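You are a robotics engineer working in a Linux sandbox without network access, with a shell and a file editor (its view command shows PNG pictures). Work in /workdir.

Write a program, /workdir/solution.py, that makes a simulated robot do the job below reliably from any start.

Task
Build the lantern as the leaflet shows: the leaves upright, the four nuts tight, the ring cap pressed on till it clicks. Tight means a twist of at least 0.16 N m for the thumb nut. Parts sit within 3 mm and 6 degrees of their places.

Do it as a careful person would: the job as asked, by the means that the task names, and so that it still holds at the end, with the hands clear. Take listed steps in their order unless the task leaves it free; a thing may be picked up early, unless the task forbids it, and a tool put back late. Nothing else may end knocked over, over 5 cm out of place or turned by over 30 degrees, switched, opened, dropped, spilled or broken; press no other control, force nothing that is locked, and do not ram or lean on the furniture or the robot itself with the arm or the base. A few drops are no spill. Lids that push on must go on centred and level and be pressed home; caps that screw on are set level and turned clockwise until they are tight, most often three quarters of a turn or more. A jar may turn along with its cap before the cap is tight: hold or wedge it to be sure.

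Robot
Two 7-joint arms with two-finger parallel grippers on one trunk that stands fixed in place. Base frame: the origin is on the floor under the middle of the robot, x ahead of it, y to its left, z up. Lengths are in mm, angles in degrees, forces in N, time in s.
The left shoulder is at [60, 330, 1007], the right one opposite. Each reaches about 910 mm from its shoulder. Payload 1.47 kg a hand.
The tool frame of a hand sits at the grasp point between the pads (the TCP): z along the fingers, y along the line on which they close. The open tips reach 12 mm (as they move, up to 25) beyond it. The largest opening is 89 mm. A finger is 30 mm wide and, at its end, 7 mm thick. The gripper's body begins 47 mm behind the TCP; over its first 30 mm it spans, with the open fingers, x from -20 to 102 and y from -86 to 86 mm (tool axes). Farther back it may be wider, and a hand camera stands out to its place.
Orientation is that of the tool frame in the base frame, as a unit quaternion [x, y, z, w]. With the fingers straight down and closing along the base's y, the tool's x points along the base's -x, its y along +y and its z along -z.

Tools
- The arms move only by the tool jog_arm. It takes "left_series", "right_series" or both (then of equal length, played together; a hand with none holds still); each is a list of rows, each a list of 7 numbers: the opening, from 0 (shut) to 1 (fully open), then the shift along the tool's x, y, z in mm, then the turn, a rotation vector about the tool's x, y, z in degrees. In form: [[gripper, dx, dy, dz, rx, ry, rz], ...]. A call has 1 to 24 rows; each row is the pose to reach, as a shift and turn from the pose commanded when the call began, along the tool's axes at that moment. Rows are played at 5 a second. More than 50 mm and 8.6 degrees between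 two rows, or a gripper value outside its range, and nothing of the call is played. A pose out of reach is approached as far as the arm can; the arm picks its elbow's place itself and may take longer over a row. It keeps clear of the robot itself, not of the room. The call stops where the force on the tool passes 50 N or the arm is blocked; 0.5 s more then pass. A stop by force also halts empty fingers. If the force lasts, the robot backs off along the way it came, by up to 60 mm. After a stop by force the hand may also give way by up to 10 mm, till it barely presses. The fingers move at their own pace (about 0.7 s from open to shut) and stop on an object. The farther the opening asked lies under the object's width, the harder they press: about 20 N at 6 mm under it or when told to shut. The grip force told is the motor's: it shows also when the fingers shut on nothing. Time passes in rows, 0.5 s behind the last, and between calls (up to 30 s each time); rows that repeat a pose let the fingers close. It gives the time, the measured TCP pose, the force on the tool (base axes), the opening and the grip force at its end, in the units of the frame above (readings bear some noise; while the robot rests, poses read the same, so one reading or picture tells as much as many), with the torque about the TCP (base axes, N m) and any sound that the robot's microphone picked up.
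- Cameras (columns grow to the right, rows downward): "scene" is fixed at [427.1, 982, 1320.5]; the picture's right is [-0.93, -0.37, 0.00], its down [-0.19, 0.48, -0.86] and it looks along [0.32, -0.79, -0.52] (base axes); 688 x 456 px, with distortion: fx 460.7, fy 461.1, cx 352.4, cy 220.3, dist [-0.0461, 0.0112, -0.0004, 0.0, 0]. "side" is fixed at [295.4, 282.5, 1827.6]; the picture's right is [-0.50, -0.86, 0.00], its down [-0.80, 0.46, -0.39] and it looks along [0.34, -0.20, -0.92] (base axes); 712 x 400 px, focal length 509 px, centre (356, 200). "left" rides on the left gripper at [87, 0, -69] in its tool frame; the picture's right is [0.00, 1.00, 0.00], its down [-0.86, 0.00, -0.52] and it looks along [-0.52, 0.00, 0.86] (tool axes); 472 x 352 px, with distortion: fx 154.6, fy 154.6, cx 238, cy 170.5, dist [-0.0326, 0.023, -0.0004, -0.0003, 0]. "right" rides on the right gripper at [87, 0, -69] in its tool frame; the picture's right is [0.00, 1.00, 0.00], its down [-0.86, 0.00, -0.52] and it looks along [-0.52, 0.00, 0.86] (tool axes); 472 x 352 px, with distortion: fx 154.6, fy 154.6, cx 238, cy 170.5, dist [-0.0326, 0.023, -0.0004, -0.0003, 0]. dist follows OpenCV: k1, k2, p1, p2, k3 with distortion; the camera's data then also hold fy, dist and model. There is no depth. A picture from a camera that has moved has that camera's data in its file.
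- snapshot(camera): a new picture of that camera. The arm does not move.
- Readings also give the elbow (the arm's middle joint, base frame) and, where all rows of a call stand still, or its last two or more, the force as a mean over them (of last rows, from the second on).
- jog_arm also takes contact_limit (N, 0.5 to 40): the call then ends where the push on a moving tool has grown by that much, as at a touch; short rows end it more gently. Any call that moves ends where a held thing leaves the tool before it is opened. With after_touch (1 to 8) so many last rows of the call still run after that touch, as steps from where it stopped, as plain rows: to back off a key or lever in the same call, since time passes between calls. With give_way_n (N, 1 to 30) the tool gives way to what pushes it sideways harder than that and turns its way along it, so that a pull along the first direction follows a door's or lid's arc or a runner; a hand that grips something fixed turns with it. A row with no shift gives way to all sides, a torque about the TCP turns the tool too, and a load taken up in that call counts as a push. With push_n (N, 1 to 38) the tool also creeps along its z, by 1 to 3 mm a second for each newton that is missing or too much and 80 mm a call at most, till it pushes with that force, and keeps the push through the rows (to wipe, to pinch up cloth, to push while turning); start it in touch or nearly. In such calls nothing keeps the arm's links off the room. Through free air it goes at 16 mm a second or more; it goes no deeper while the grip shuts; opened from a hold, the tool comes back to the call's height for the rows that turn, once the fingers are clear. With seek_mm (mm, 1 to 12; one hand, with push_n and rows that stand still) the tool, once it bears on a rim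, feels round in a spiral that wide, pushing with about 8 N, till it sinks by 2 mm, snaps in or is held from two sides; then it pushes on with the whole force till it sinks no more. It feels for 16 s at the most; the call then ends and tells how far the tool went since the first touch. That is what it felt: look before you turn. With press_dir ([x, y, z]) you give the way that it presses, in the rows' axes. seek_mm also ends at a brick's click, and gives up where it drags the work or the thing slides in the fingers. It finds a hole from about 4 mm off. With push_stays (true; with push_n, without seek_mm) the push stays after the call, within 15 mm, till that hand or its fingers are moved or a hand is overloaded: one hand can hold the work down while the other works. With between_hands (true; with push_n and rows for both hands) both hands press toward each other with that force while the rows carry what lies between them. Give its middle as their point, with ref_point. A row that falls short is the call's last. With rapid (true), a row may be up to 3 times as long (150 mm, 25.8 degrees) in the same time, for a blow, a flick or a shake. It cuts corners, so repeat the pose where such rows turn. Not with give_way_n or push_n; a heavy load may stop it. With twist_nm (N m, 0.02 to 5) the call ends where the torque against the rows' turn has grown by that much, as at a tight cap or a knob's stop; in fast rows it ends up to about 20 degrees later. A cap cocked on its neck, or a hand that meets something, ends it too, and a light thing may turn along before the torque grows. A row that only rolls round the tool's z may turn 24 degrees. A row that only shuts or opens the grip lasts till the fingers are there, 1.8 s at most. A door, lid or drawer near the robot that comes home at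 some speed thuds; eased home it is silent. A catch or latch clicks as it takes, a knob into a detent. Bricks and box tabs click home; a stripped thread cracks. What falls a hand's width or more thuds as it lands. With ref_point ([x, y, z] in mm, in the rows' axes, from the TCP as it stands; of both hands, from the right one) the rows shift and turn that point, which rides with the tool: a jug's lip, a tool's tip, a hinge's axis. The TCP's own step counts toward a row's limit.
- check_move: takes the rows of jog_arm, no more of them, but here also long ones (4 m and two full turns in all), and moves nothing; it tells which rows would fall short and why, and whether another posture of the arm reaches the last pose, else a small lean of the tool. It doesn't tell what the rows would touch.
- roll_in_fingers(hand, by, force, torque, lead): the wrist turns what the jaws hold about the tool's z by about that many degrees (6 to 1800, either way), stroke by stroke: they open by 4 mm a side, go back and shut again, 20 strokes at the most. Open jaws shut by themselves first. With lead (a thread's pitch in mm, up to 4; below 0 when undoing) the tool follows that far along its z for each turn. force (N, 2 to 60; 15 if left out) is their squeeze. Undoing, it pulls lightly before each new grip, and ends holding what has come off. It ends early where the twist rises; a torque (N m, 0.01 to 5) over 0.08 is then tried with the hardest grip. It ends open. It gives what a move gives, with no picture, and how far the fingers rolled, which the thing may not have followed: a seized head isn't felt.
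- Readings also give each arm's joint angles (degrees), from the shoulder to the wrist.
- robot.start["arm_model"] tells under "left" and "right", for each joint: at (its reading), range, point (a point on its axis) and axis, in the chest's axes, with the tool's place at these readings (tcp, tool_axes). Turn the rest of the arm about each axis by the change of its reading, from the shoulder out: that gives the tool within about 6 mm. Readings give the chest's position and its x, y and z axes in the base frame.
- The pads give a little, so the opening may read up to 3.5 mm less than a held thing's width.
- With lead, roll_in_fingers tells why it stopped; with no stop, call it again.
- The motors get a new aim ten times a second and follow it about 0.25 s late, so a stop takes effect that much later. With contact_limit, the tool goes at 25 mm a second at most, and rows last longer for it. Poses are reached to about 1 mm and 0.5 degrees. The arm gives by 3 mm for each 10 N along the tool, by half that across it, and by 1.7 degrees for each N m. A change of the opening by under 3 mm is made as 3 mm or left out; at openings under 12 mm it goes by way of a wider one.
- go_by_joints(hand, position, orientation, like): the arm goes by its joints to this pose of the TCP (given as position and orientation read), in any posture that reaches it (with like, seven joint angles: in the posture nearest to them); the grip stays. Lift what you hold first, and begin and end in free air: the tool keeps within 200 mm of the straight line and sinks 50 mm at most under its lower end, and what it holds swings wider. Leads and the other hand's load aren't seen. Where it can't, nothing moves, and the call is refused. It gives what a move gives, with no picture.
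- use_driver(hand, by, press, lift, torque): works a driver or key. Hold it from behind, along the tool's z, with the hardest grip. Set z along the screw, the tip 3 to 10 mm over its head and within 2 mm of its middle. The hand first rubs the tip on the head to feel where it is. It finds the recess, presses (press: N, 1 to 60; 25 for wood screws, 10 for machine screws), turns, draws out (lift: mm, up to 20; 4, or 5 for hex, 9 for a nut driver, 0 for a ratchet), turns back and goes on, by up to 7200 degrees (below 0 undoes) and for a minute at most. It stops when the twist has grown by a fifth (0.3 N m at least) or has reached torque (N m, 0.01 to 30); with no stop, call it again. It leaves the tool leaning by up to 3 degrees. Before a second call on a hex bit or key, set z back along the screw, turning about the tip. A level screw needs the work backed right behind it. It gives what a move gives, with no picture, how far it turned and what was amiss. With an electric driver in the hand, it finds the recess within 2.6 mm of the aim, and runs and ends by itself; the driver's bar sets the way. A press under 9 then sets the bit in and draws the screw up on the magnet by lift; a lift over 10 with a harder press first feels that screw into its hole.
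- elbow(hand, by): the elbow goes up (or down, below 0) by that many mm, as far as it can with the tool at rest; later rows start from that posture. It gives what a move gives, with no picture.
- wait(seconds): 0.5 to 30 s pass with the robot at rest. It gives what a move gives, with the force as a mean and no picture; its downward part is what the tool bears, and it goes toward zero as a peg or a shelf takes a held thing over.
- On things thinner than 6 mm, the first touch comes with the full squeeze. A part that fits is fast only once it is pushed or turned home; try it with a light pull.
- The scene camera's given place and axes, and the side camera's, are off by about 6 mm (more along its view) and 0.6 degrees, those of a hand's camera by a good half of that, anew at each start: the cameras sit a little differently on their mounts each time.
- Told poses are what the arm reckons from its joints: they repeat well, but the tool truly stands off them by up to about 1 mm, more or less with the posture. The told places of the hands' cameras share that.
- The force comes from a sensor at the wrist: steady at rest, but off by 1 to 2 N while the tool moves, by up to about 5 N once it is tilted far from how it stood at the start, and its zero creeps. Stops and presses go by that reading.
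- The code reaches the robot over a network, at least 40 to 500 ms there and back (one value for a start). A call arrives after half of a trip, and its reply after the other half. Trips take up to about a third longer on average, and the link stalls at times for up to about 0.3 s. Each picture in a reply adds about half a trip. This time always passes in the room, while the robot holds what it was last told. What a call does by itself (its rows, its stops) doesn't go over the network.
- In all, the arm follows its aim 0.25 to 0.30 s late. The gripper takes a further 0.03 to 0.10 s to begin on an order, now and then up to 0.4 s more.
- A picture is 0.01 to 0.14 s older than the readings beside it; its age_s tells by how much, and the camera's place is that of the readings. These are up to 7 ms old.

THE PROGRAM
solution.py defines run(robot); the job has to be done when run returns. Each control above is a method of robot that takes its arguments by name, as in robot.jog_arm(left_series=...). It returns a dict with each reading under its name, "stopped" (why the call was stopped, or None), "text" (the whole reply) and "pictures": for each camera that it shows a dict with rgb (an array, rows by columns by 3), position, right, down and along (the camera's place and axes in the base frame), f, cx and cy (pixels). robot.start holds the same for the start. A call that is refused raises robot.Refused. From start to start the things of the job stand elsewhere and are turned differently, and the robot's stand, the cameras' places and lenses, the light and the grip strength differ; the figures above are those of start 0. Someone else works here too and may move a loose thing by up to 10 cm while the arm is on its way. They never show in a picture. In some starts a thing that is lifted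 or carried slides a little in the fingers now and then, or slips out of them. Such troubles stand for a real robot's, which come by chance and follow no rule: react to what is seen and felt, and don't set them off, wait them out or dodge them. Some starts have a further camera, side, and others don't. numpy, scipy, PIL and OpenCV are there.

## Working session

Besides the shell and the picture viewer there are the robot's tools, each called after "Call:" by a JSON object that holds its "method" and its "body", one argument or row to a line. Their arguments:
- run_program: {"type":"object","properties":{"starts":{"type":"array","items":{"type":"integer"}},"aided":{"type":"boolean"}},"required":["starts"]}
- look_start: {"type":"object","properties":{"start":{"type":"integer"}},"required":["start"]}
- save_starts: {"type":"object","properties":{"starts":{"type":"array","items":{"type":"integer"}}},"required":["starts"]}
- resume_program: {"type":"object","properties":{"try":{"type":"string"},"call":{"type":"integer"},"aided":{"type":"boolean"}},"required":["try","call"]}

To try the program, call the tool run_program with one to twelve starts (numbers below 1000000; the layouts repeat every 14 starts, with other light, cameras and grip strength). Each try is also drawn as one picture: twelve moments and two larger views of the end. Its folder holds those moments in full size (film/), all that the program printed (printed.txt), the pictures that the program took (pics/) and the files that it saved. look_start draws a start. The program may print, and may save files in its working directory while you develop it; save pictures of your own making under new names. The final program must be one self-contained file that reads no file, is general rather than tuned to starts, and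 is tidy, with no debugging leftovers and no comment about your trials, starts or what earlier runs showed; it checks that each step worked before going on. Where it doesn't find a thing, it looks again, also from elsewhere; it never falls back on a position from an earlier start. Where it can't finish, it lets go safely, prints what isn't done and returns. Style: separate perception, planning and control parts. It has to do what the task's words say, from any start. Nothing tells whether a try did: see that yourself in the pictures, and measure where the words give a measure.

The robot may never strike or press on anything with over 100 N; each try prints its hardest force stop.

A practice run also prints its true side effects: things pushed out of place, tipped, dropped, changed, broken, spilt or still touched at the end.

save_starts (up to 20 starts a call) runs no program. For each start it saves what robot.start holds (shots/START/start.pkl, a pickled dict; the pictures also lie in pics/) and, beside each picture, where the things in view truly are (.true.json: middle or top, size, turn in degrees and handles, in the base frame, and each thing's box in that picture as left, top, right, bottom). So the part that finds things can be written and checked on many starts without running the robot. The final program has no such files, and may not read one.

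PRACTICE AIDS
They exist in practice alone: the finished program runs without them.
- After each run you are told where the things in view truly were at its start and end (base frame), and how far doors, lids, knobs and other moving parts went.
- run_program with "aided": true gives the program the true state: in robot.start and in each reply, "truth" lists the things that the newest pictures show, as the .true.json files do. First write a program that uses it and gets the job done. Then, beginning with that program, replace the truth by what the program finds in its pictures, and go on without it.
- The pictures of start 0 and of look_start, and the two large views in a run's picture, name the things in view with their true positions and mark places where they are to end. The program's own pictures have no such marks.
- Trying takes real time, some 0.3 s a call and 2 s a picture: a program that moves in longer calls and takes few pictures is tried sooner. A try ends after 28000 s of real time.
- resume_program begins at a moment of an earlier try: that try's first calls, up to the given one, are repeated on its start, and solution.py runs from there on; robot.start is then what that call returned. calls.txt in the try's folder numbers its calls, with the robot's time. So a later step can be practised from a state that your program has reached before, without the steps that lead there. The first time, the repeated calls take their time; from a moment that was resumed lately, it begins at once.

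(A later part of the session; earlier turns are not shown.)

```bash
cd /workdir; cat src/50_control.py
```

```text
# ======================================================================================
# Control: one hand
# ======================================================================================

class Trouble(Exception):
    """A step didn't go as planned."""


class Hand:
    """Moves one arm, and keeps its last readings, the pose that it was last told and what it holds."""

    def __init__(self, robot, side):
        self.robot, self.side, self.arm, self.camera = robot, side, Arm(robot.start, side), Camera(side)
        self.heard_snap, self.bumps = False, []
        self.read(robot.start)
        self.aim, self.opening, self.load, self.taken_as = self.at, FULL_OPENING, None, None
        self.mount = inverse(self.at) @ told_pose(robot.start["pictures"][side])

    def read(self, reply):
        reading = lambda name: np.array(reply[f"{self.side}_{name}"])
        self.at = pose(reading("position"), Rotation.from_quat(reading("orientation")).as_matrix())
        self.force, self.width = reading("contact_force"), float(reading("grip_width"))
        self.joints = reading("joint angles")
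        self.moment = reading("moment")  # dev
        self.heard_snap |= any(line.startswith("heard") and ("snap" in line or "click" in line)
                               for line in reply["text"].splitlines())
        self.reply = reply  # dev
        return reply

    def holds(self, width):
        return max(width - 4.5, width / 2) < self.width < width + 3.5

    def take_up(self, part, hold):
        """From now on the part counts as held, with the tool at the pose `hold` in its frame."""
        self.load, self.taken_as = part, Part(part.kind, part.pose)
        part.pose, part.hand = inverse(hold), self.side

    def unload(self):
        """From now on the load counts as standing where it is."""
        if self.load:
            self.load.pose, self.load.hand, self.load = self.at @ self.load.pose, None, None

    def play(self, poses, **options):
        """Go through the poses; gives the last reply, whose "stopped" tells if that ended early."""
        for first in range(0, len(poses), 24):
            batch, back = poses[first:first + 24], inverse(self.aim)
            gripper = min(self.opening / FULL_OPENING, 1.0)
            rows = [[gripper, *(back @ T)[:3, 3].tolist(), *turn_vector(back @ T).tolist()] for T in batch]
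            reply = self.read(self.robot.jog_arm(**{self.side + "_series": rows}, **options))
            self.aim = self.nearest_on_way(batch) if reply["stopped"] else batch[-1]
            if self.load and self.width < GRIPS[self.load.kind].width / 2:
                show(self, 'LOST')  # dev
                raise Trouble(f"the {self.load.kind} has left the fingers")
            if reply["stopped"]:
                show(self, '  stopped')  # dev
                break
        return reply

    def steps(self, goals, step):
        poses = [self.aim]
        for goal in goals:
            poses += self.arm.blend(poses[-1], goal, step)
        return poses[1:]

    def nearest_on_way(self, goals):
        """After a stop the arm is told the pose on its way that it has got to."""
        return min(self.steps(goals, 0.3), key=lambda T: distance(T, self.at) + 0.5 * angle_between(T, self.at))

    def move(self, *goals, step=42.0):
        """Go through free air and come to rest."""
        reply = self.play(self.steps(goals, step) + [goals[-1]])
        if distance(self.at, self.aim) > 2: show(self, '  off')  # dev
        if reply["stopped"] or distance(self.at, goals[-1]) > 10:
            show(self, 'move failed')  # dev
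            self.aim = self.at
            raise Trouble(f"the {self.side} hand didn't get where it was sent ({reply['stopped']})")

    def trim(self):
        """At rest in free air, the hand stands where it was told: forget what error has crept into the aim."""
        if distance(self.at, self.aim) > 0.25:
            self.aim = pose(self.at[:3, 3], self.aim[:3, :3])

    def ease(self, *goals):
        """Go slowly through what should be free air, and back off from a touch."""
        start = self.aim
        reply = self.play(self.steps(goals, 5.0) + [goals[-1]], contact_limit=5.0)
        if reply["stopped"] or distance(self.at, goals[-1]) > 8:
            self.bumps.append(self.at)
            self.move(start, step=15)
            raise Trouble(f"the {self.side} hand met something on its way")
        self.trim()

    def press(self, goal):
        """Aim at a pose close by, and rest there till the force reads steady."""
        return self.play(self.steps([goal], 2.0) + [goal, goal])

    def set_fingers(self, opening):
        self.opening = opening
        self.play([self.aim])

    def refresh(self):
        self.read(self.robot.wait(seconds=0.5))

    def swing_to(self, goal):
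        """Go by the joints, into the posture that all other moves start from."""
        self.read(self.robot.go_by_joints(hand=self.side, position=goal[:3, 3].tolist(),
                                          orientation=Rotation.from_matrix(goal[:3, :3]).as_quat().tolist(),
                                          like=self.arm.posture(goal).tolist()))
        self.aim = self.at

    def roll(self, angle, torque):
        """Screw on what the fingers are round. Tells how far they rolled and whether the torque was reached."""
        reply = self.robot.roll_in_fingers(hand=self.side, by=angle, force=15, torque=torque, lead=THREAD_PITCH)
        self.read(reply)
        self.aim, self.opening = self.at, self.width
        show(self, '  roll')  # dev
        if reply["stopped"] and "twist" not in reply["stopped"]:
            raise Trouble(f"the nut doesn't turn as it should ({reply['stopped']})")
        return reply["fingers rolled"], "torque asked" in (reply["stopped"] or "")

    def unwind(self):
        """Bring the last joint back to mid-range, the way round that it came."""
        twist = -self.arm.axes[0][2] * self.joints[6]
        count = int(abs(twist) / 20) + 1
        self.play([self.aim @ upright(0, 0, 0, twist * k / count) for k in range(1, count + 1)])


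# ======================================================================================
# Control: both hands in the scene
# ======================================================================================

class Rig:
    """Takes the hands to places among the things, and takes pictures from there."""

    def __init__(self, robot, scene):
        self.robot, self.scene, self.surveys = robot, scene, 0
        self.hands = [Hand(robot, side) for side in ("right", "left")]
        self.arms = [hand.arm for hand in self.hands]

    def hand_of(self, arm):
        return self.hands[self.arms.index(arm)]

    def other(self, hand):
        return self.hands[1 - self.hands.index(hand)]

    def space(self, *without):
        things = [thing for thing in self.scene.things() if not thing.hand and thing not in without]
        return Space(things, self.scene.table, {hand.arm: hand.aim for hand in self.hands})

    def planning_space(self, *without):
        """The space as it is for a hand that works while the other is parked."""
        things = [thing for thing in self.scene.things() if not thing.hand and thing not in without]
        bumps = [bump for hand in self.hands for bump in hand.bumps]
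        return Space(things, self.scene.table, {arm: arm.park for arm in self.arms}, bumps)

    def route(self, hand, goal, berths=(20,)):
        load = hand.load and (hand.load.shape, hand.load.pose)
        return self.space().route(hand.arm, hand.aim, goal, hand.width if load else hand.opening, load, berths)

    def travel(self, hand, goal):
        route = self.route(hand, goal, (20, 10, 2))
        if not route:
            raise Trouble(f"there is no free way for the {hand.side} hand")
        hand.move(*route[0])
        hand.trim()
        if distance(hand.aim, goal) > 4:
            hand.ease(*route[1])

    def park(self, hand):
        if distance(hand.aim, hand.arm.park) > 3:
            self.travel(hand, hand.arm.park)
            hand.swing_to(hand.arm.park)

    def park_both(self):
        for hand in self.hands:
            self.park(hand)

    def go_alone(self, hand, goal):
        self.park(self.other(hand))
        self.travel(hand, goal)

    def look(self, hand):
        reply = self.robot.snapshot(camera=hand.side)
        picture = reply["pictures"][hand.side]
        tools = {each.side: each.at for each in self.hands}
        tools[hand.side] = told_pose(picture) @ inverse(hand.mount)
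        view = View(hand.camera, picture, tools, {each.side: each.width for each in self.hands})
        view.reply = reply  # dev
        return view

    def survey(self):
        """Views of the whole table, from both hands; they end parked."""
        views = []
        self.park_both()
        for hand in self.hands:
            hand.opening = FULL_OPENING
            for T in survey_poses(hand.arm, self.scene.top(), self.surveys):
                hand.move(T)
                views.append(self.look(hand))
            hand.move(hand.arm.park)
            hand.swing_to(hand.arm.park)
        self.surveys += 1
        return views

    def look_round(self, options, count):
        """Views from sides that lie as far apart as may be. `options` gives the looks that an arm can take."""
        views, azimuths, space = [], [], self.planning_space()
        options = [(hand, *option) for hand in self.hands for option in options(hand.arm, hand.mount, space)]
        while options and len(views) < count:
            spread = lambda azimuth: min([abs(wrap(azimuth - used)) for used in azimuths] or [abs(wrap(azimuth - 180))])
            merits = [min(spread(azimuth), 110) - 0.3 * cost for _, azimuth, cost, _ in options]
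            hand, azimuth, _, T = options.pop(np.argmax(merits))
            self.park(self.other(hand))
            hand.opening = FULL_OPENING
            if self.route(hand, T):
                self.travel(hand, T)
                views.append(self.look(hand))
                azimuths.append(azimuth)
        return views

    def look_at(self, target, count=3):
        return self.look_round(lambda *setting: lookouts(*setting, target, (130, 190, 260)), count)

    def examine(self, part):
        if part.kind not in SMALL:
            return self.look_at(part.middle)
        return self.look_round(lambda *setting: close_lookouts(*setting, part), 3)

    def post_watcher(self, holder, target, elsewhere=False):
        """Bring the other hand to where it sees the holder's load from the side, or past the fingers if
        they cover that side; if asked, to `elsewhere` than it is. Gives that hand, or None."""
        watcher, facing = self.other(holder), heading_of(holder.aim)
        best_sine = 0.6 if GRIPS[holder.load.kind].tip_height < 10 else 0.95
        merit = lambda azimuth, aside, _: -abs(abs(np.sin(np.radians(azimuth - facing))) - best_sine) - aside / 300
        options = lookouts(watcher.arm, watcher.mount, self.space(), target, (200, 240, 280, 330))
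        options = [option for option in options if not elsewhere or distance(option[2], watcher.aim) > 80]
        for azimuth, aside, T in sorted(options, key=lambda option: -merit(*option))[:6]:
            if self.route(watcher, T):
                log('  watcher', azimuth, aside, 'facing %.0f' % facing)  # dev
                self.travel(watcher, T)
                return watcher
        log('  NO WATCHER')  # dev
        return None

    def show_side(self, holder, watcher):
        """Turn the holder's load so that the watcher sees it from the side, if need be. Tells whether it was turned."""
        eye = watcher.aim @ watcher.mount
        if side_share(holder.aim, eye) >= SIDE_ON + 0.05:
            return False
        for T in side_on_poses(holder.arm, holder.aim, holder.load, eye):
            if self.route(holder, T):
                log('  turned', '%.2f -> %.2f' % (side_share(holder.aim, eye), side_share(T, eye)))  # dev
                self.travel(holder, T)
                return True
        return False
```

```bash
cd /workdir; python3 - <<'E'
from PIL import Image
import glob
fs=[f for f in glob.glob('runs/036_start134/pics/*.png') if 440<=int(f.split('/')[-1].split('_')[0])<=490]
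fs.sort(key=lambda f:int(f.split('/')[-1].split('_')[0]))
print([f.split('/')[-1] for f in fs])
ims=[Image.open(f).convert('RGB').resize((472,352)) for f in fs[:9]]
W=Image.new('RGB',(472*3,352*3))
for i,im in enumerate(ims): W.paste(im,(472*(i%3),352*(i//3)))
W.save('dev/v134.png')
E
```

```text
['452_right.png', '453_left.png', '463_right.png', '473_right.png', '474_left.png', '480_right.png', '481_left.png']
```

```bash
cd /workdir; ls runs/036_start134/pics | grep png | sort -n | sed -n 45,100p | tr '\n' ' '; echo; head -c 600 runs/036_start134/pics/473_right.json; echo; sed -n 190,420p src/60_skills.py
```

```text
252_right.png 254_right.png 257_right.png 259_right.png 261_right.png 265_left.png 267_left.png 269_left.png 271_left.png 273_left.png 281_left.png 293_left.png 294_right.png 297_left.png 298_right.png 314_left.png 315_right.png 325_left.png 336_left.png 337_right.png 339_left.png 340_right.png 353_left.png 354_right.png 363_left.png 371_right.png 374_right.png 377_right.png 385_right.png 386_left.png 407_right.png 408_left.png 418_right.png 428_right.png 429_left.png 452_right.png 453_left.png 463_right.png 473_right.png 474_left.png 480_right.png 481_left.png 499_right.png 500_left.png 509_right.png 521_right.png 523_right.png 525_right.png 527_right.png 529_right.png 533_left.png 535_left.png 537_left.png 539_left.png 541_left.png 547_left.png 
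{"position": [719.3, 123.7, 1161.7], "right": [0.6713, -0.7411, -0.0057], "down": [-0.741, -0.6712, 0.0144], "along": [-0.0145, -0.0054, -0.9999], "f": 154.6, "cx": 238.0, "cy": 170.5, "fy": 154.6, "dist": [-0.0326, 0.023, -0.0004, -0.0003, 0], "model": "radial", "age_s": 0.081}
        self.set_down(self.pick(plan), plan.goal)

    def turn_over(self, plan):
        """Take a fallen part and put it down another way up."""
        hand = self.pick(plan)
        self.set_down(hand, plan.goal)
        self.leave(hand, plan.part)

    def drag(self, part, arm, touch, shift):
        """Press the shut fingers lightly on a part and slide it along."""
        hand = self.rig.hand_of(arm)
        log('DRAG', part.kind, part.middle, shift, 'tilt %.0f' % (180 - lean_of(touch)))  # dev
        hand.opening = 0
        self.rig.go_alone(hand, raised(touch, 8) @ pose(-DRAG_APPROACH * UP))
        hand.ease(raised(touch, 8))
        try:
            if sink(hand, touch, 0) is not None:
                show(hand, '  on it')  # dev
                hand.play(hand.steps([shifted(hand.aim, shift)], 3), contact_limit=12.0)
                show(hand, '  dragged')  # dev
        finally:
            part.pose = shifted(part.pose, (hand.at[:3, 3] - touch[:3, 3]) * (1, 1, 0))
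            hand.move(raised(hand.aim, 8), arm.within_reach(raised(hand.aim, 8) @ pose(-DRAG_APPROACH * UP)), step=10)
        self.leave(hand, part)

    def tow(self, tow, arm, hold):
        """Lift the base a little by one rod and draw it along the table."""
        base, grip = self.scene.lantern, GRIPS["base"]
        log('TOW', p6(base.pose), 'to', [p6(T) for T in tow.sites], arm.side, 'tilt %.0f' % (180 - lean_of(hold)))  # dev
        hand, _ = self.grasp(arm, base, hold, grip.opening)
        start, way = hand.aim, (tow.end - apply(base.pose, tow.rod)) * (1, 1, 0)
        try:
            hand.move(raised(start, grip.lift), step=2)
            show(hand, '  lifted')  # dev
            hand.move(raised(shifted(start, way), grip.lift), step=8)
            show(hand, '  towed')  # dev
        finally:
            base.pose = towed(base.pose, tow.rod, apply(hand.at @ inverse(hold), tow.rod), np.mean(TRAILER_LENGTHS))
            hand.play(hand.steps([raised(hand.aim, start[2, 3] - hand.aim[2, 3])], 2))
            self.let_go(hand, grip.opening, 70)

    def tool_at(self, load, seat):
        """The tool's pose with its load on a seat of the lantern. A nut is screwed on with the tool upright."""
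        T = self.scene.lantern.pose @ seat @ inverse(load.pose)
        if load.kind == "nut":
            T = tool_pose((0, 0, 0), heading_of(T))
            T = shifted(T, (self.scene.lantern.pose @ seat)[:3, 3] - apply(T, load.pose[:3, 3]))
        return T

    def line_up(self, hand, watcher, seat, height, shaken=False):
        """Bring the load to a height over its seat, and see just how it sits in the fingers and where the
        lantern stands. Gives how well the pictures bear the load out."""
        over_seat = lambda: hand.arm.within_reach(raised(self.tool_at(hand.load, seat), height))
        hand.ease(over_seat())
        turned = watcher and hand.load.kind in RACKED and self.rig.show_side(hand, watcher)
        own, watching = self.rig.look(hand), [self.rig.look(watcher)] if watcher else []
        keep(self, 'gauge_' + hand.load.kind, [own] + watching, hand.load)  # dev
        load_backing, lantern_backing = self.scene.gauge(own, watching, hand.load, shaken)
        if lantern_backing < 0.4 and watcher:
            raise Trouble("the lantern isn't where it was")
        if turned:
            self.rig.travel(hand, over_seat())
        return load_backing

    def approach(self, hand, watcher, seat):
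        """Line the load up over its seat by sight, and find by touch whether it has slid in the fingers."""
        part, fitting, as_taken = hand.load, FITTINGS[hand.load.kind], hand.load.pose
        hover, close = hover_height(part, fitting), fitting.entry + GRIPS[part.kind].depth + 8
        for height in (hover, close) if hover > close + 40 else (hover,):
            backing = self.line_up(hand, watcher, seat, height)
        if fitting.aside:
            slide = feel_slide(hand, self.tool_at(part, seat), fitting)
            if slide is None:
                raise Trouble(f"the {part.kind} meets nothing where its seat should be")
            part.pose = (as_taken if slide > NOTABLE_SLIDE else part.pose) @ pose(-slide * UP)
            if slide > NOTABLE_SLIDE:
                backing = self.line_up(hand, watcher, seat, fitting.entry + 16, shaken=True)
        if backing < 0.2:
            raise Trouble(f"the {part.kind} doesn't sit in the fingers as it should")

    def seat_load(self, hand, seat):
        """Bring the load down on a seat of the lantern, with the other hand watching.
        Gives that hand, or None."""
        part, fitting = hand.load, FITTINGS[hand.load.kind]
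        self.rig.go_alone(hand, hand.arm.within_reach(raised(self.tool_at(part, seat), hover_height(part, fitting))))
        target = raised(self.scene.lantern.pose @ seat, fitting.entry + part.shape.height / 4)[:3, 3]
        watcher = self.rig.post_watcher(hand, target)
        self.approach(hand, watcher, seat)
        for attempt, probes in enumerate((6, 18, 18)):
            if attempt:
                watcher = self.rig.post_watcher(hand, target, elsewhere=True) or watcher
                self.line_up(hand, watcher, seat, fitting.entry + 16, shaken=True)
            goal = self.tool_at(part, seat)
            height = min(hand.aim[2, 3] - goal[2, 3], fitting.entry + 14)
            hand.ease(raised(goal, height), raised(goal, fitting.entry + 6))
            if lower(hand, goal, fitting, probes):
                return watcher
            hand.move(raised(hand.aim, goal[2, 3] + fitting.entry + 16 - hand.aim[2, 3]), step=8)
        raise Trouble(f"the {part.kind} doesn't go into its place")

    def secure(self, hand, seat, height, watcher=None):
        """Make the load fast, which rests that high over its seat, or let go of it and see that it stays there."""
        part = hand.load
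        opening, rise = GRIPS[part.kind].opening, look_height(part)
        if part.kind == "nut":
            self.rig.park(self.rig.other(hand))
            hand.unload()
            try:
                done = tighten(hand) * THREAD_PITCH > height - 2
            finally:
                self.let_go(hand, opening, rise)
                hand.unwind()
        elif part.kind == "cap":
            goal = self.tool_at(part, seat)
            if not click_on(hand, goal):
                hand.move(raised(goal, FITTINGS["cap"].rise), step=8)
                raise Trouble("the cap doesn't click on")
            self.let_go(hand, opening, rise)
            done = True
        else:
            self.let_go(hand, opening, rise)
            views = [self.rig.look(each) for each in (hand, watcher) if each]
            keep(self, 'done_' + part.kind, views, part, seat)  # dev
            done = self.scene.seen_on_seat(views, part, seat)
        if not done:
            raise Trouble(f"the {part.kind} isn't fast in its place")
        log('MOUNTED', part.kind, 't', hand.reply['t'])  # dev
        self.scene.add_to_lantern(part, seat)
        self.rig.park(hand)

    def mount(self, plan):
        """Fetch a part and fit it on its seat."""
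        seat, hand = inverse(self.scene.lantern.pose) @ plan.goal, self.pick(plan)
        watcher = self.seat_load(hand, seat)
        self.secure(hand, seat, FITTINGS[plan.part.kind].rests_at, watcher)

    def finish(self, part, seat):
        """Do what is still to be done to a part that was found on its seat."""
        log('FINISH', part.kind, p6(inverse(self.scene.lantern.pose @ seat) @ part.pose))  # dev
        if part.kind not in RESTS_AT:
            return self.scene.add_to_lantern(part, seat)
        goal = self.scene.lantern.pose @ seat
        plan = Planner(self.rig.arms, self.rig.planning_space(part), part).carry(goal, FITTINGS[part.kind])
        if not plan:
            raise Trouble(f"the {part.kind} can't be reached in its place")
        hand, _ = self.grasp(plan.arm, part, plan.hold, plan.opening)
        height, seat = part.pose[2, 3] - goal[2, 3], seat @ upright(0, 0, 0, yaw_of(part.pose) - yaw_of(goal))
        hand.take_up(part, plan.hold)
        self.secure(hand, seat, height)

    def abandon(self, hand):
        """The last resort: lower the load where it is till it bears on something, and let go."""
        part = hand.load
        sink(hand, raised(hand.aim, TABLE - (hand.aim @ part.pose)[2, 3]), 0)
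        self.let_go(hand, GRIPS[part.kind].opening, look_height(part))
```

```bash
cd /workdir; for n in 418 463 509; do head -c 200 runs/036_start134/pics/${n}_right.json; echo; done; python3 - <<'E'
from PIL import Image
ns=['509_right','521_right','523_right','525_right','527_right','529_right']
ims=[Image.open(f'runs/036_start134/pics/{n}.png').convert('RGB').resize((472,352)) for n in ns]
W=Image.new('RGB',(472*3,352*2))
for i,im in enumerate(ims): W.paste(im,(472*(i%3),352*(i//3)))
W.save('dev/v134.png')
E
sed -n 156,330p src/40_plan.py
```

```text
{"position": [685.8, -303.7, 985.5], "right": [0.9832, -0.1828, -0.0011], "down": [-0.1554, -0.839, 0.5215], "along": [-0.0962, -0.5125, -0.8533], "f": 154.6, "cx": 238.0, "cy": 170.5, "fy": 154.6, "d
{"position": [694.0, -459.3, 1023.2], "right": [-0.1681, -0.9858, -0.005], "down": [-0.9856, 0.168, 0.0213], "along": [-0.0203, 0.0085, -0.9998], "f": 154.6, "cx": 238.0, "cy": 170.5, "fy": 154.6, "di
{"position": [579.3, -476.3, 1023.4], "right": [-0.9844, 0.1757, -0.0003], "down": [0.1757, 0.9843, 0.0155], "along": [0.003, 0.0152, -0.9999], "f": 154.6, "cx": 238.0, "cy": 170.5, "fy": 154.6, "dist
# ======================================================================================
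# Planning: grips, and who carries what
# ======================================================================================

class Grip:
    """How a kind of part is taken: across what width, between which heights over its foot, from which sides,
    how much wider the fingers open, and how far it is lifted before it goes anywhere."""

    def __init__(self, width, tip_height, top, heading_step, play, lift):
        self.width, self.tip_height, self.top = width, tip_height, top
        self.headings, self.opening, self.lift = range(0, 360, heading_step), width + play, lift
        self.depth = top - tip_height

    def tool(self, heading, tilt):
        """The tool's pose in the part's frame. The line of contact passes through the middle of the pads."""
        T, sine = tool_pose((0, 0, 0), heading, tilt), np.sin(np.radians(tilt))
        aside = np.clip(0.5 * min(self.depth, 35) * sine, -10, 10)
        tip = (self.tip_height + (15 - abs(aside)) * abs(sine)) * UP
        return shifted(T, tip + aside * T[:3, 0] - tip_reach(self.width) * T[:3, 2])


GRIPS = {
    "base": Grip(6, 130, ROD_TOP, 15, 24, 6),
    "dish": Grip(54, 7.5, 20, 15, 18, 25),
    "candle": Grip(42, 38, 70, 15, 22, 25),
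    "post": Grip(24, 89, POST_HEIGHT, 90, 16, 28),
    "pane": Grip(3, 85, PANE_HEIGHT, 180, 19, 28),
    "roof": Grip(36, 35, CHIMNEY_TOP, 15, 24, 25),
    "nut": Grip(23, 3.5, NUT_HEIGHT, 15, 19, 25),
    "cap": Grip(48, 2.0, 9, 36, 22, 25),
}
TILTS = (0, 6, -6, 12, -12, 18, 24, 30, 36, 42, 48)


class Fitting:
    """How a kind of part goes on: how high over its seat it meets the lantern, from how high it is brought down,
    by what steps it may be turned there, with which tilts of the hand, how far off its seat it is sure to bear
    on the entry (along and across the pads), up to what height it counts as seated, and how high it rests
    before it is screwed or pressed home."""

    def __init__(self, entry, rise, symmetry, tilts=TILTS, aside=None, play=2.5, rests_at=0.0):
        self.entry, self.rise, self.symmetry, self.tilts = entry, rise, symmetry, tilts
        self.aside, self.play, self.rests_at = aside, play, rests_at


FITTINGS = {
    "dish": Fitting(POCKET, 165, 15, (0,), (0, 5)),
    "candle": Fitting(16, 160, 15, (0,), (0, 5), play=8),
    "post": Fitting(ROD_TOP - POST_FOOT, ROD_TOP - POST_FOOT + 16, 360, aside=(6.5, 6.5)),
    "pane": Fitting(ROOF_FOOT - BASE_THICK, ROD_TOP - BASE_THICK + 8, 180, aside=(0, 7), play=8),
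    "roof": Fitting(ROD_TOP - ROOF_FOOT, ROD_TOP - ROOF_FOOT + 24, 90, aside=(0, 9)),
    "nut": Fitting(ROD_TOP - ROOF_FOOT - ROOF_THICK, 24, 15, (0,), (0, 5), rests_at=RESTS_AT["nut"]),
    "cap": Fitting(STUD_TOP - CHIMNEY_TOP, 30, 90, (0, 6, 12), rests_at=RESTS_AT["cap"]),
}
ON_THE_TABLE = Fitting(0, 45, 15, sorted(TILTS + (-20, -30), key=abs), play=40)
IN_THE_RACK = Fitting(RACK_THICK - RACK_FLOOR, 50, 180, play=5)
AWKWARD = 42.0


class Carry:
    """A plan: `arm` takes `part` with the tool at `hold` in the part's frame and brings it to `goal`."""

    def __init__(self, cost, arm, part, hold, goal, opening):
        self.cost, self.arm, self.part, self.hold, self.goal, self.opening = cost, arm, part, hold, goal, opening

    def has_route(self, space, hover):
        """Whether there is a way for the part from where it is lifted to that height over its goal."""
        grip = GRIPS[self.part.kind]
        lifted = raised(self.part.pose @ self.hold, grip.lift)
        hovering = self.arm.within_reach(raised(self.goal @ self.hold, hover))
        return bool(space.route(self.arm, lifted, hovering, grip.width, (self.part.shape, inverse(self.hold))))


def look_height(part):
    """How far over its grip the hand stops for a last look at a part."""
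    return 55 if part.fallen else part.shape.height - GRIPS[part.kind].tip_height + 20


def hover_height(part, fitting):
    """How far over its seat a carried part comes to a halt: so high that no slide in the fingers lets it strike."""
    return max(fitting.rise, fitting.entry + GRIPS[part.kind].depth)


def visit_cost(arm, space, T, opening, rise):
    """How awkward it is to come down to the pose T from `rise` above it; infinite if it can't be done."""
    spare, twist = min(arm.spare(T), arm.spare(raised(T, rise))), abs(arm.twist(T))
    if spare < 0 or twist > MOST_TWIST:
        return np.inf
    gap, climb = np.inf, max(rise, TABLE + ROD_TOP - T[2, 3])
    for height in np.linspace(0, climb, int(climb / 20) + 2):
        gap = min(gap, space.clearance(arm, arm.within_reach(raised(T, height)), opening))
        if gap < 2:
            return np.inf
    stretch = 0.4 * max(30 - spare, 0) + 0.02 * max(150 - spare, 0)
    squeeze = 1.5 * max(15 - gap, 0) + 3 * max(6 - gap, 0)
    return stretch + squeeze + 0.03 * twist + 40 * space.bumps_like(T)


class Planner:
    """Plans the carrying of one part; it remembers what each way of taking and of putting it costs."""

    def __init__(self, arms, space, part):
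        self.arms, self.space, self.part, self.grip, self.costs = arms, space, part, GRIPS[part.kind], {}

    def cost(self, arm, where, heading, tilt, rise):
        key = (arm, where.tobytes(), heading % 360, tilt)
        if key not in self.costs:
            T = where @ self.grip.tool(heading, tilt)
            self.costs[key] = visit_cost(arm, self.space, T, self.grip.opening, rise)
        return self.costs[key]

    def carry(self, goal, fitting):
        """The best way to bring the part to `goal`, or None."""
        part, grip, options = self.part, self.grip, []
        for tilt, arm in itertools.product(fitting.tilts, self.arms):
            if options and min(option.cost for option in options) < 0.5 * abs(tilt) + 4:
                break
            for heading in grip.headings:
                take = self.cost(arm, part.pose, heading, tilt, look_height(part)) + 0.5 * abs(tilt)
                for yaw in range(0, 360, fitting.symmetry) if take < np.inf else ():
                    cost = take + self.cost(arm, goal, heading + yaw, tilt, fitting.rise)
                    if cost < np.inf:
                        turned = goal @ upright(0, 0, 0, yaw)
                        options.append(Carry(cost, arm, part, grip.tool(heading, tilt), turned, grip.opening))
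        best = sorted(options, key=lambda option: option.cost)[:12]
        return next((option for option in best if option.has_route(self.space, hover_height(part, fitting))), None)


def pair_up(planners, goals, fitting):
    """Share the parts out among the goals. Gives the pair to begin with, as two indices, and its plan or None."""
    plans = [[planner.carry(goal, fitting) for goal in goals] for planner in planners]
    costs = np.array([[plan.cost if plan else 1e3 for plan in row] for row in plans])
    i, j = min(zip(*linear_sum_assignment(costs)), key=lambda pair: costs[pair])
    return i, j, plans[i][j]


def free_spots(arms, space, radius, near, keep_out=None):
    """Places on the table where a part of that radius is easy to take again, those close to `near` first."""
    spots = np.array([(x, y, TABLE) for x in range(480, 800, 15) for y in range(-660, 760, 15)], float)
    ranges = np.min([arm.range_to(spots) for arm in arms], 0)
    good = (space.table.inside(spots) > radius + 20) & (space.table.leaflet_gap(spots) > radius + 50) & (ranges < 685)
    if keep_out:
        good &= keep_out(spots) > radius + 8
    room = np.full(len(spots), 100.0)
    for above, margin in ((0, 18), (45, 40)):
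        points = space.points[space.points[:, 2] >= TABLE + above, :2]
        if len(points):
            room = np.minimum(room, KDTree(points).query(spots[:, :2])[0] - radius - margin)
    cost = np.linalg.norm(spots[:, :2] - near, axis=1) + 8 * np.maximum(30 - room, 0) + 1.5 * space.table.brink(spots)
    chosen = []
    for spot in spots[good & (room > 0)][cost[good & (room > 0)].argsort()]:
        if all(np.linalg.norm(spot - other) > 40 for other in chosen):
            chosen.append(spot)
    return [pose(spot) for spot in chosen]


def plan_relay(planner, goal, fitting, direct):
    """A plan to set a part down where it can be taken anew and brought to `goal`.
    None if there is none, or if the `direct` plan is about as good."""
    options, kind = [], planner.part.kind
    if kind == "pane" or direct and direct.cost < AWKWARD:
        return None
    for spot in free_spots(planner.arms, planner.space, planner.part.shape.radius, goal[:2, 3])[:25]:
        first = planner.carry(spot, ON_THE_TABLE)
        second = first and Planner(planner.arms, planner.space, Part(kind, first.goal)).carry(goal, fitting)
        if second and (not direct or second.cost + 0.3 * first.cost < direct.cost - 12):
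            options.append((first.cost + second.cost, first))
        if len(options) == 4:
            break
    return min(options, key=lambda option: option[0])[1] if options else None


def plan_aside(planner, keep_out):
    """A plan to set a part down nearby, where `keep_out` leaves room, or None."""
    spots = free_spots(planner.arms, planner.space, planner.part.shape.radius, planner.part.xy, keep_out)
```

View /workdir/dev/v134.png

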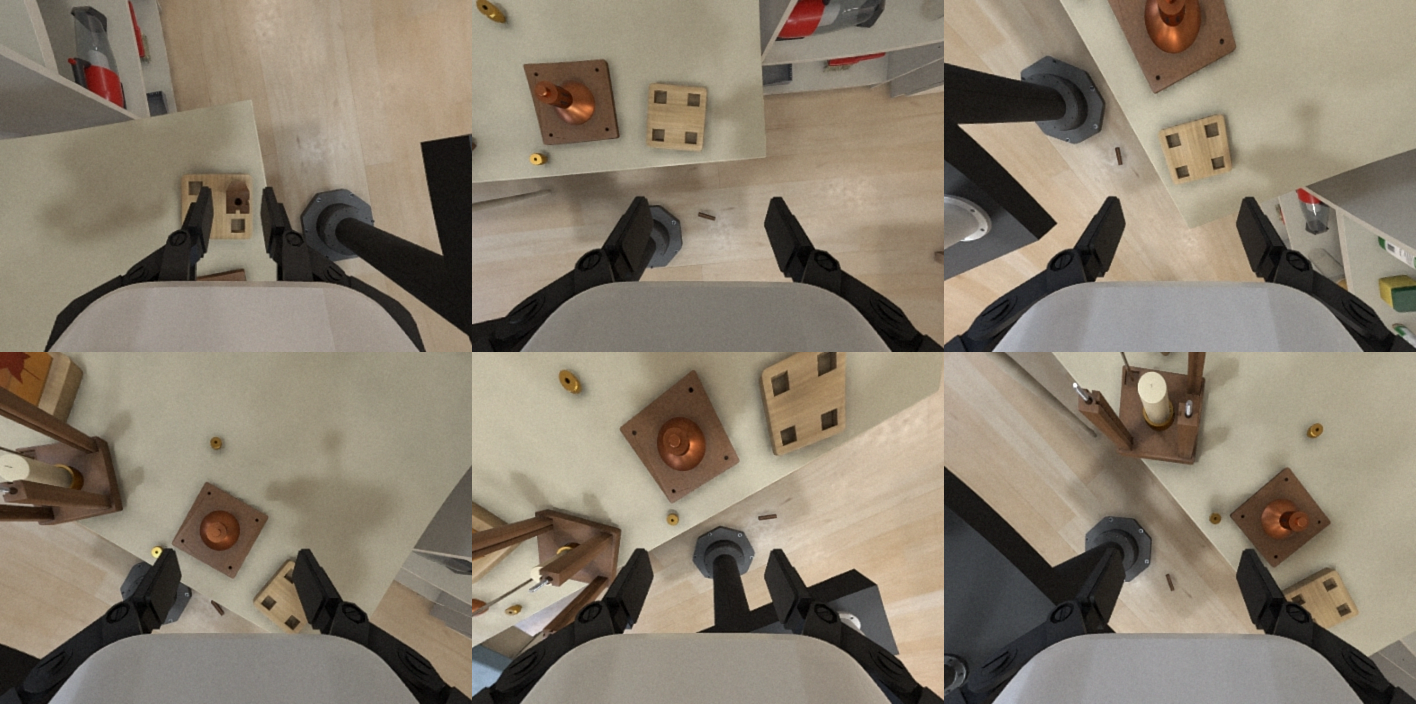

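```bash
cd /workdir; cat dev/falls.py | head -50; python3 dev/falls.py 2>&1 | tail -50; sed -n 1,139p src/40_plan.py
```

```text
import glob,re,numpy as np
def nums(s): return np.array([float(x) for x in re.findall(r'-?\d+\.?\d*',s)])
for f in sorted(glob.glob('runs/*/log.txt')):
    L=open(f).read().split('\n'); kind=None
    for i,l in enumerate(L):
        if l.startswith('PICK'): kind=l.split()[1]; org=nums(re.search(r'\[(.*?)\]',l).group(1))
        if l.startswith('LOST'):
            at=nums(re.search(r'\[(.*?)\]',l).group(1)); found=None
            for m in L[i+1:i+200]:
                if m.startswith('PICK '+kind) and found is None: found=nums(re.search(r'\[(.*?)\]',m).group(1)); lean='?'; break
                if m.startswith('EXAMINE '+kind): found=nums(re.search(r'\[(.*?)\]',m).group(1)); lean=m.split()[-1]
                if m.startswith('STOCK') and found is not None: break
            print(f.split('/')[1].ljust(13),kind.ljust(6),'h %3d'%(at[2]-740),'moved-before %3d'%np.linalg.norm(at[:2]-org),'x %d'%at[0],'rolled',None if found is None else (found[:2]-at[:2]).round(),'z',found is not None and len(found)>2 and found[2].round(),'lean',lean)
013_start1    dish   h 142 moved-before   0 x 616 rolled [-2.  2.] z False lean ?
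015_start15   cap    h 148 moved-before   0 x 551 rolled [ 5. -5.] z False lean ?
015_start4    post   h 313 moved-before 163 x 620 rolled [   6. -225.] z False lean ?
016_start14   roof   h 176 moved-before   2 x 636 rolled [ 2. -3.] z False lean ?
016_start14   nut    h 231 moved-before  14 x 846 rolled [14.  2.] z False lean ?
016_start14   nut    h  56 moved-before  10 x 850 rolled [ 6. -6.] z False lean ?
016_start25   post   h 199 moved-before   0 x 530 rolled [74. 11.] z False lean ?
016_start29   pane   h 247 moved-before   1 x 743 rolled [ -6. 145.] z False lean ?
017_start42   post   h 276 moved-before   5 x 569 rolled [27. 66.] z False lean ?
018_start14   post   h 318 moved-before  56 x 660 rolled [-64. -28.] z False lean ?
018_start29   nut    h 223 moved-before   2 x 588 rolled [ 1. -1.] z False lean ?
018_start30   nut    h 212 moved-before 322 x 734 rolled [-203.  345.] z False lean ?
018_start30   dish   h 187 moved-before   0 x 631 rolled [-3. -3.] z False lean ?
018_start30   nut    h  57 moved-before   8 x 830 rolled [ 3. 24.] z False lean ?
018_start36   nut    h  81 moved-before 440 x 716 rolled [ -30. -503.] z False lean ?
018_start60   post   h 316 moved-before  65 x 620 rolled [ 80. -55.] z False lean ?
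018_start61   nut    h 228 moved-before 279 x 524 rolled [  9. 383.] z False lean ?
018_start61   candle h 169 moved-before   0 x 531 rolled [-7.  9.] z False lean ?
018_start61   nut    h  53 moved-before   0 x 703 rolled [-1. -0.] z False lean ?
019_start71   candle h 201 moved-before   1 x 510 rolled None z False lean ?
021_start14   candle h 195 moved-before   1 x 541 rolled [ 5. 15.] z 775.0 lean 0
021_start25   nut    h 174 moved-before   0 x 679 rolled [-3. -0.] z 750.0 lean 0
021_start25   nut    h 215 moved-before   0 x 705 rolled [ 0. -1.] z 750.0 lean 0
027_start102  post   h 314 moved-before 175 x 615 rolled [  73. -139.] z 770.0 lean 90
027_start102  nut    h 228 moved-before  82 x 690 rolled [ 30. -25.] z 750.0 lean 0
027_start102  nut    h 136 moved-before   2 x 525 rolled [ 0. -8.] z 750.0 lean 0
027_start105  dish   h 154 moved-before   3 x 732 rolled [ 4. -1.] z 750.0 lean 0
027_start105  nut    h  53 moved-before   0 x 601 rolled [-11. -14.] z 751.0 lean 90
028_start101  post   h 314 moved-before 173 x 613 rolled [  -2. -109.] z 757.0 lean 90
028_start101  cap    h 256 moved-before 104 x 563 rolled [   8. -189.] z 960.0 lean 0
028_start108  nut    h 229 moved-before 185 x 550 rolled [  6. -34.] z 750.0 lean 0
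028_start108  post   h 318 moved-before 167 x 718 rolled [ 19. -35.] z 802.0 lean 0
028_start112  nut    h  53 moved-before   0 x 606 rolled [-20.  -2.] z 751.0 lean 90
028_start112  nut    h 172 moved-before   9 x 851 rolled [10. -1.] z 750.0 lean 0
029_start114  nut    h  53 moved-before   0 x 526 rolled [-14. -15.] z 751.0 lean 90
029_start114  nut    h 153 moved-before   2 x 522 rolled [-11. -15.] z 752.0 lean 48
029_start114  cap    h 257 moved-before  48 x 570 rolled [-35. 111.] z 756.0 lean 0
029_start115  pane   h 225 moved-before   2 x 679 rolled [5. 2.] z 812.0 lean 5
029_start115  nut    h  53 moved-before   0 x 534 rolled [-15. -11.] z 751.0 lean 90
029_start115  cap    h 154 moved-before   0 x 557 rolled [ 2. 28.] z 756.0 lean 0
029_start115  cap    h 195 moved-before   0 x 559 rolled [-3.  1.] z 756.0 lean 0
029_start118  post   h 247 moved-before   1 x 681 rolled [ 62. -10.] z 763.0 lean 80
030_start118  post   h  56 moved-before 100 x 521 rolled [19. 30.] z 751.0 lean 89
030_start118  post   h 260 moved-before   6 x 681 rolled [ 39. -59.] z 762.0 lean 82
032_start102  post   h 165 moved-before  70 x 671 rolled [35. -0.] z 752.0 lean 90
032_start102  post   h 270 moved-before 576 x 532 rolled [ 70. 782.] z 802.0 lean 0

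# ======================================================================================
# Planning: what the arms reach, and what they would touch
# ======================================================================================

WRIST_BACK, WRIST_ASIDE, FOREARM_RADIUS, ARM_SPAN = 247.0, 76.0, 63.0, 642.0
MOST_TWIST, ARMS_APART = 160.0, 140.0


def heading_of(T):
    return float(np.degrees(np.arctan2(T[0, 1], -T[1, 1])))


class Arm:
    """The joints of one arm, from the robot's own model."""

    def __init__(self, start, side):
        model = start["arm_model"][side]
        chest = pose(start["chest position"], np.array(start["chest axes"]).T)
        self.side, self.zero = side, np.array(model["at"])
        self.low, self.high = np.array(model["range"]).T
        self.points, self.axes = apply(chest, model["point"]), unit(np.array(model["axis"]) @ chest[:3, :3].T)
        self.tool = chest @ pose(model["tcp"], np.array(model["tool_axes"]).T)
        self.shoulder = self.points[0]
        self.park = tool_pose((420, 430 * np.sign(self.shoulder[1]), 1050), 0)

    def forward(self, angles):
        """The tool's pose, and a point and the direction of each joint's axis."""
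        T, points, axes = np.eye(4), [], []
        for point, axis, change in zip(self.points, self.axes, angles - self.zero):
            points.append(apply(T, point))
            axes.append(T[:3, :3] @ axis)
            R = turn(axis * change)
            T = T @ pose(point - R @ point, R)
        return T @ self.tool, np.array(points), np.array(axes)

    def posture(self, goal):
        """Joint angles for a pose with the elbow straight up and the last joint in mid-range."""
        sense = self.axes[0][2]
        angles = np.array([sense * self.bearing(goal), 15, 0, 100, 0, 55, -sense * self.twist(goal)])
        for _ in range(40):
            T, points, axes = self.forward(angles)
            miss = np.r_[(goal[:3, 3] - T[:3, 3]) / 300, np.radians(turn_vector(goal[:3, :3] @ T[:3, :3].T))]
            J = np.vstack([np.cross(axes, T[:3, 3] - points).T / 300, axes.T])
            J[:, 2] = 0
            step = J.T @ np.linalg.solve(J @ J.T + 1e-3 * np.eye(6), miss)
            angles = np.clip(angles + np.degrees(step) / max(1, np.abs(step).max() / 0.3), self.low + 2, self.high - 2)
        return angles

    def attains(self, T):
        """Whether the joints' ranges allow this pose."""
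        reached = self.forward(self.posture(T))[0]
        return distance(reached, T) < 3 and angle_between(reached, T) < 1

    def range_to(self, points):
        return np.linalg.norm(np.asarray(points)[..., :2] - self.shoulder[:2], axis=-1)

    def bearing(self, T):
        return float(np.degrees(np.arctan2(T[1, 3] - self.shoulder[1], T[0, 3] - self.shoulder[0])))

    def twist(self, T):
        return wrap(heading_of(T) - self.bearing(T))

    def wrist(self, T):
        """Where the forearm ends: behind the tool, and off its axis toward the shoulder."""
        behind = T[:3, 3] - WRIST_BACK * T[:3, 2]
        inward = self.shoulder - behind
        return behind + WRIST_ASIDE * unit(inward - (inward @ T[:3, 2]) * T[:3, 2])

    def spare(self, T):
        """By how much the arm could stretch beyond this pose."""
        return ARM_SPAN - np.linalg.norm(self.wrist(T) - self.shoulder)

    def footprint(self, T):
        """Points along the arm as it is seen from above."""
        wrist = T[:3, 3] - WRIST_BACK * T[:3, 2]
        return np.vstack([np.linspace(self.shoulder, wrist, 12), np.linspace(wrist, T[:3, 3], 6),
                          apply(T, [HAND_CAMERA.centre])])[:, :2]

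    def within_reach(self, T):
        while self.spare(T) < -0.5:
            T = shifted(T, self.spare(T) * direction(self.bearing(T)))
        return T

    def blend(self, A, B, step=42.0, swing=8.0):
        """Poses after A on the straight way to B; the wrist never turns through the end of its range."""
        first, last = (self.bearing(T) + self.twist(T) for T in (A, B))
        lean_a, lean_b = turn((0, 0, -first)) @ A[:3, :3], turn((0, 0, -last)) @ B[:3, :3]
        change = turn_vector(lean_a.T @ lean_b)
        n = int(np.ceil(max(1, distance(A, B) / step, (abs(last - first) + np.linalg.norm(change)) / swing)))
        return [pose(A[:3, 3] + s * (B[:3, 3] - A[:3, 3]),
                     turn((0, 0, first + s * (last - first))) @ lean_a @ turn(s * change))
                for s in np.arange(1, n + 1) / n]


class Space:
    """The things that stand on the table, and the arms with their tools at `stances`, as obstacles to a hand.
    `bumps` are poses of the tool at which a hand has met something unforeseen."""

    def __init__(self, things, table, stances, bumps=()):
        self.table, self.bumps = table, bumps
        self.footprints = {arm: arm.footprint(T) for arm, T in stances.items()}
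        self.points = np.vstack([apply(thing.pose, thing.shape.skin) for thing in things] or [np.zeros((0, 3))])

    def clearance(self, arm, T, opening, load=None):
        """The least gap to the hand, its forearm and a load, which is a shape and its pose in the tool frame."""
        solids = gripper_solids(opening) + [HAND_CAMERA, Box((0, 0, -WRIST_BACK), (55, 55, 50))]
        corners, wrist = apply(T, np.vstack([solid.hull() for solid in solids])), arm.wrist(T)
        gaps = [self.table.leaflet_gap(corners).min(), 10 * (corners[:, 2].min() - TABLE),
                wrist[2] - FOREARM_RADIUS - TABLE, apply(T, HAND_CAMERA.hull())[:, 2].min() - TABLE]
        points = self.points[self.points[:, 2] > corners[:, 2].min() - 60]
        local = apply(inverse(T), points)
        local = local[(np.abs(local[:, :2]) < 140).all(1)]
        gaps += [solid.gap(local).min(initial=40) for solid in solids]
        forearm = unit(arm.shoulder - wrist)
        nearest = wrist + np.clip((points - wrist) @ forearm, 0, 400)[:, None] * forearm
        gaps.append(np.linalg.norm(points - nearest, axis=1).min(initial=200) - FOREARM_RADIUS)
        own = arm.footprint(T)
        gaps += [np.linalg.norm(own[:, None] - theirs, axis=2).min() - ARMS_APART
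                 for other, theirs in self.footprints.items() if other is not arm]
        if load:
            shape, where = load[0], T @ load[1]
            local = apply(inverse(where), self.points)
            local = local[np.linalg.norm(local, axis=1) < np.hypot(shape.radius, shape.height) + 40]
            gaps += [solid.gap(local).min(initial=40) for solid in shape.solids]
            gaps.append(self.table.leaflet_gap(apply(where, shape.hull)).min())
        return min(gaps)

    def room_for(self, shape, where):
        """The least gap between a shape at this pose and the things or the table's edges."""
        local = apply(inverse(where), self.points)
        gaps = [solid.gap(local).min(initial=40) for solid in shape.solids]
        return min(*gaps, self.table.inside(apply(where, shape.hull)).min())

    def bumps_like(self, T):
        """How many of the bumps came about on a way down to a pose much like T."""
        return sum(ramp(angle_between(T, bump), 60, 10) for bump in self.bumps
                   if np.linalg.norm(T[:2, 3] - bump[:2, 3]) < 25 and T[2, 3] < bump[2, 3] + 5)
```

```bash
cd /workdir; grep -n "def brink" -B32 -A8 src/*.py | cut -d- -f3- | head -80; cat dev/dry.py; cat dev/ed.py; cat dev/build.sh
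```

```text
        self.left = self.edge(along, -y, x, -spots[:, 1].max() - 10, [self.front[0] + 20, self.front[0] + 400])
        paper = ndimage.binary_opening((overhead.layer("paper", 0) > 0.3) & (x > self.front[0] + 150)
                                       & (self.inside(np.stack([x, y], -1)) > 10), iterations=2)
        leaflet = np.zeros(x.shape, np.uint8)
        if paper.any():
            labels = ndimage.label(ndimage.binary_dilation(paper, iterations=4))[0]
            cells = np.argwhere(paper & (labels == np.bincount(labels[paper]).argmax()))
            cv2.fillConvexPoly(leaflet, cv2.convexHull(cells[:, ::-1].astype(np.int32)), 1)
            leaflet = np.maximum.accumulate(leaflet, axis=0)
        leaflet[x > 1000] = 1
        outside, within = (ndimage.distance_transform_edt(mask) for mask in (1 - leaflet, leaflet))
        self.leaflet = (outside - within) * self.cell

    def edge(self, strength, depth, run, limit, extent):
        """The line depth = offset + slope * run, short of `limit`, along which the edges are strongest."""
        cells = (run > np.min(extent)) & (run < np.max(extent)) & (depth < limit)
        best = (0.0, limit - 10, 0.0)
        for slope in np.linspace(-0.12, 0.12, 25):
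            bins = np.round((limit + 150 - depth[cells] + slope * run[cells]) / self.cell).astype(int)
            votes = np.bincount(np.maximum(bins, 0), strength[cells], minlength=1)
            best = max(best, (votes.max(), limit + 150 - votes.argmax() * self.cell, slope))
        return best[1:]

    def from_edges(self, points):
        x, y = points[..., 0], points[..., 1]
        return np.array([depth - offset - slope * run for (offset, slope), depth, run in
                         ((self.front, x, y), (self.right, y, x), (self.left, -y, x))])

    def inside(self, points):
        """How far points lie within the table's edges."""
        return self.from_edges(points).min(0)

src/30_find.py:401:    def brink(self, points):
        """How far points lie in the strips along the edges, where a part that falls might go over."""
        return np.maximum(120 - self.from_edges(points), 0).sum(0)

    def leaflet_gap(self, points):
        """How far points keep from the leaflet, which leans back from its foot."""
        cells = ((points[:, :2] - self.origin) / self.cell).T
        from_foot = ndimage.map_coordinates(self.leaflet, cells, order=1, mode="nearest")
        return 0.9 * from_foot + 0.4 * (points[:, 2] - TABLE)
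"""Planning only: perfect perception, moves happen at once."""
exec(open('/workdir/dev/load.py').read())
import os
class FakeRobot:
    class Refused(Exception): pass
    def __init__(s,n): s.start=pickle.load(open(f'/workdir/shots/{n%14}/start.pkl','rb'))
    def wait(s,seconds): return s.start
def checkpoint(*a): pass
def stock(s):
    src=s if os.path.exists(f'/tmp/stock{s}.pkl') else 1
    parts,racks,tb=pickle.load(open(f'/tmp/stock{src}.pkl','rb')); table=TableTop.__new__(TableTop); table.__dict__=tb
    if src==s: parts=[Part(*p) for p in parts]
    else:
        parts=true_parts(s); table.leaflet=table.leaflet*0+(980-table.origin[0]-table.cell*np.arange(len(table.leaflet)))[:,None]
        sp=Space(parts,table,{}); parts.append(Part('nut',free_spots([Arm(FakeRobot(s).start,k) for k in ('left','right')],sp,12,(700,200))[0]))
    return parts,table
def dry(s,parts,table,verbose=True):
    job=Job(FakeRobot(s)); sc=job.scene; rig=job.rig; hd=job.handling; out=[]
    sc.table=table; sc.lantern=[p for p in parts if p.kind=='base'][0]; sc.loose=[p for p in parts if p.kind!='base']; sc.racks=[rack_under(p) for p in parts if p.kind in RACKED]
    def play(h,poses,**o):
        for T in poses: assert h.arm.spare(T)>-4,('reach',h.arm.spare(T),p6(T))
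        h.aim=h.at=poses[-1]; h.width=GRIPS[h.load.kind].width if h.load else h.opening; return dict(stopped=None)
    Hand.play=play; Hand.refresh=lambda h:0; Hand.holds=lambda h,w:True
    def swing(h,g): h.aim=h.at=g
    Hand.swing_to=swing; Hand.unwind=lambda h:None; Hand.roll=lambda h,a,t:(a,True); Rig.look=lambda r,h:None
    G=globals(); G.update(keep=lambda *a:None,show=lambda *a:None,confirm=lambda *a:True,lower=lambda h,g,e,p:h.play([g]) or 1,feel_slide=lambda *a:0,click_on=lambda *a:True,tighten=lambda *a:6)
    Scene.gauge=lambda *a:(1,1); Scene.seen_on_seat=lambda *a:1
    def ts(): job.clear_hands(); job.survey=[1]
    def study(ps):
        n=len(rig.look_at(np.array([*np.mean([p.xy for p in ps],0),810]),3)); job.studied.update(ps)
        if n<3: out.append('only %d views of %s'%(n,ps[0].kind))
    job.take_stock=ts; job.study=study
    def lg(*a):
        if a[0]=='PICK': out.append('%s%s%s%s'%(a[1][:3],a[3][0].upper(),a[6][5:] if a[6][5:]!='0' else '','' if a[8][2]>741 else '>')+'/'+a[4][5:])
        elif a[0]=='TOW': out.append('TOW%s(%d,%d,%d)'%(a[4][0].upper(),*a[3][0][:2],wrap(a[3][0][5],90)))
        elif a[0]=='SITE': out.append('[%.0f/%.0f]'%(a[1],a[3] or -1))
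        elif a[0] in('TROUBLE','  NO WATCHER'): out.append('!'+str(a[-1]).strip())
    G['log']=lg; t0=time.time()
    try: job.build(); ok=True
    except Trouble as e: ok=False
    if verbose or not ok: print(s,'OK' if ok else 'FAIL','%.0fs'%(time.time()-t0),' '.join(out),flush=True)
    return ok
if __name__=='__main__':
    for s in map(int,sys.argv[1:]): dry(s,*stock(s))
def sub(path, *pairs):
    path='/workdir/src/'+path if path[0]!='/' else path
    s=open(path).read()
    for a,b in pairs:
        assert s.count(a)==1,(path,s.count(a),a)
        s=s.replace(a,b)
    open(path,'w').write(s)
def cut(path,a,b,new):
    path='/workdir/src/'+path if path[0]!='/' else path
    s=open(path).read(); i=s.index(a); j=s.index(b,i) if b else len(s); open(path,'w').write(s[:i]+new+s[j:])
#!/bin/bash
# dev: sources + hooks (+ extra file); final: sources without the "# dev" lines
cd /workdir
if [ "$1" = final ]; then cat src/[0-9]*.py | grep -v '  # dev$' > solution.py
else cat src/[0-9]*.py dev/hooks.py $2 > solution.py; fi
python3 -m py_compile solution.py && wc -l solution.py
```

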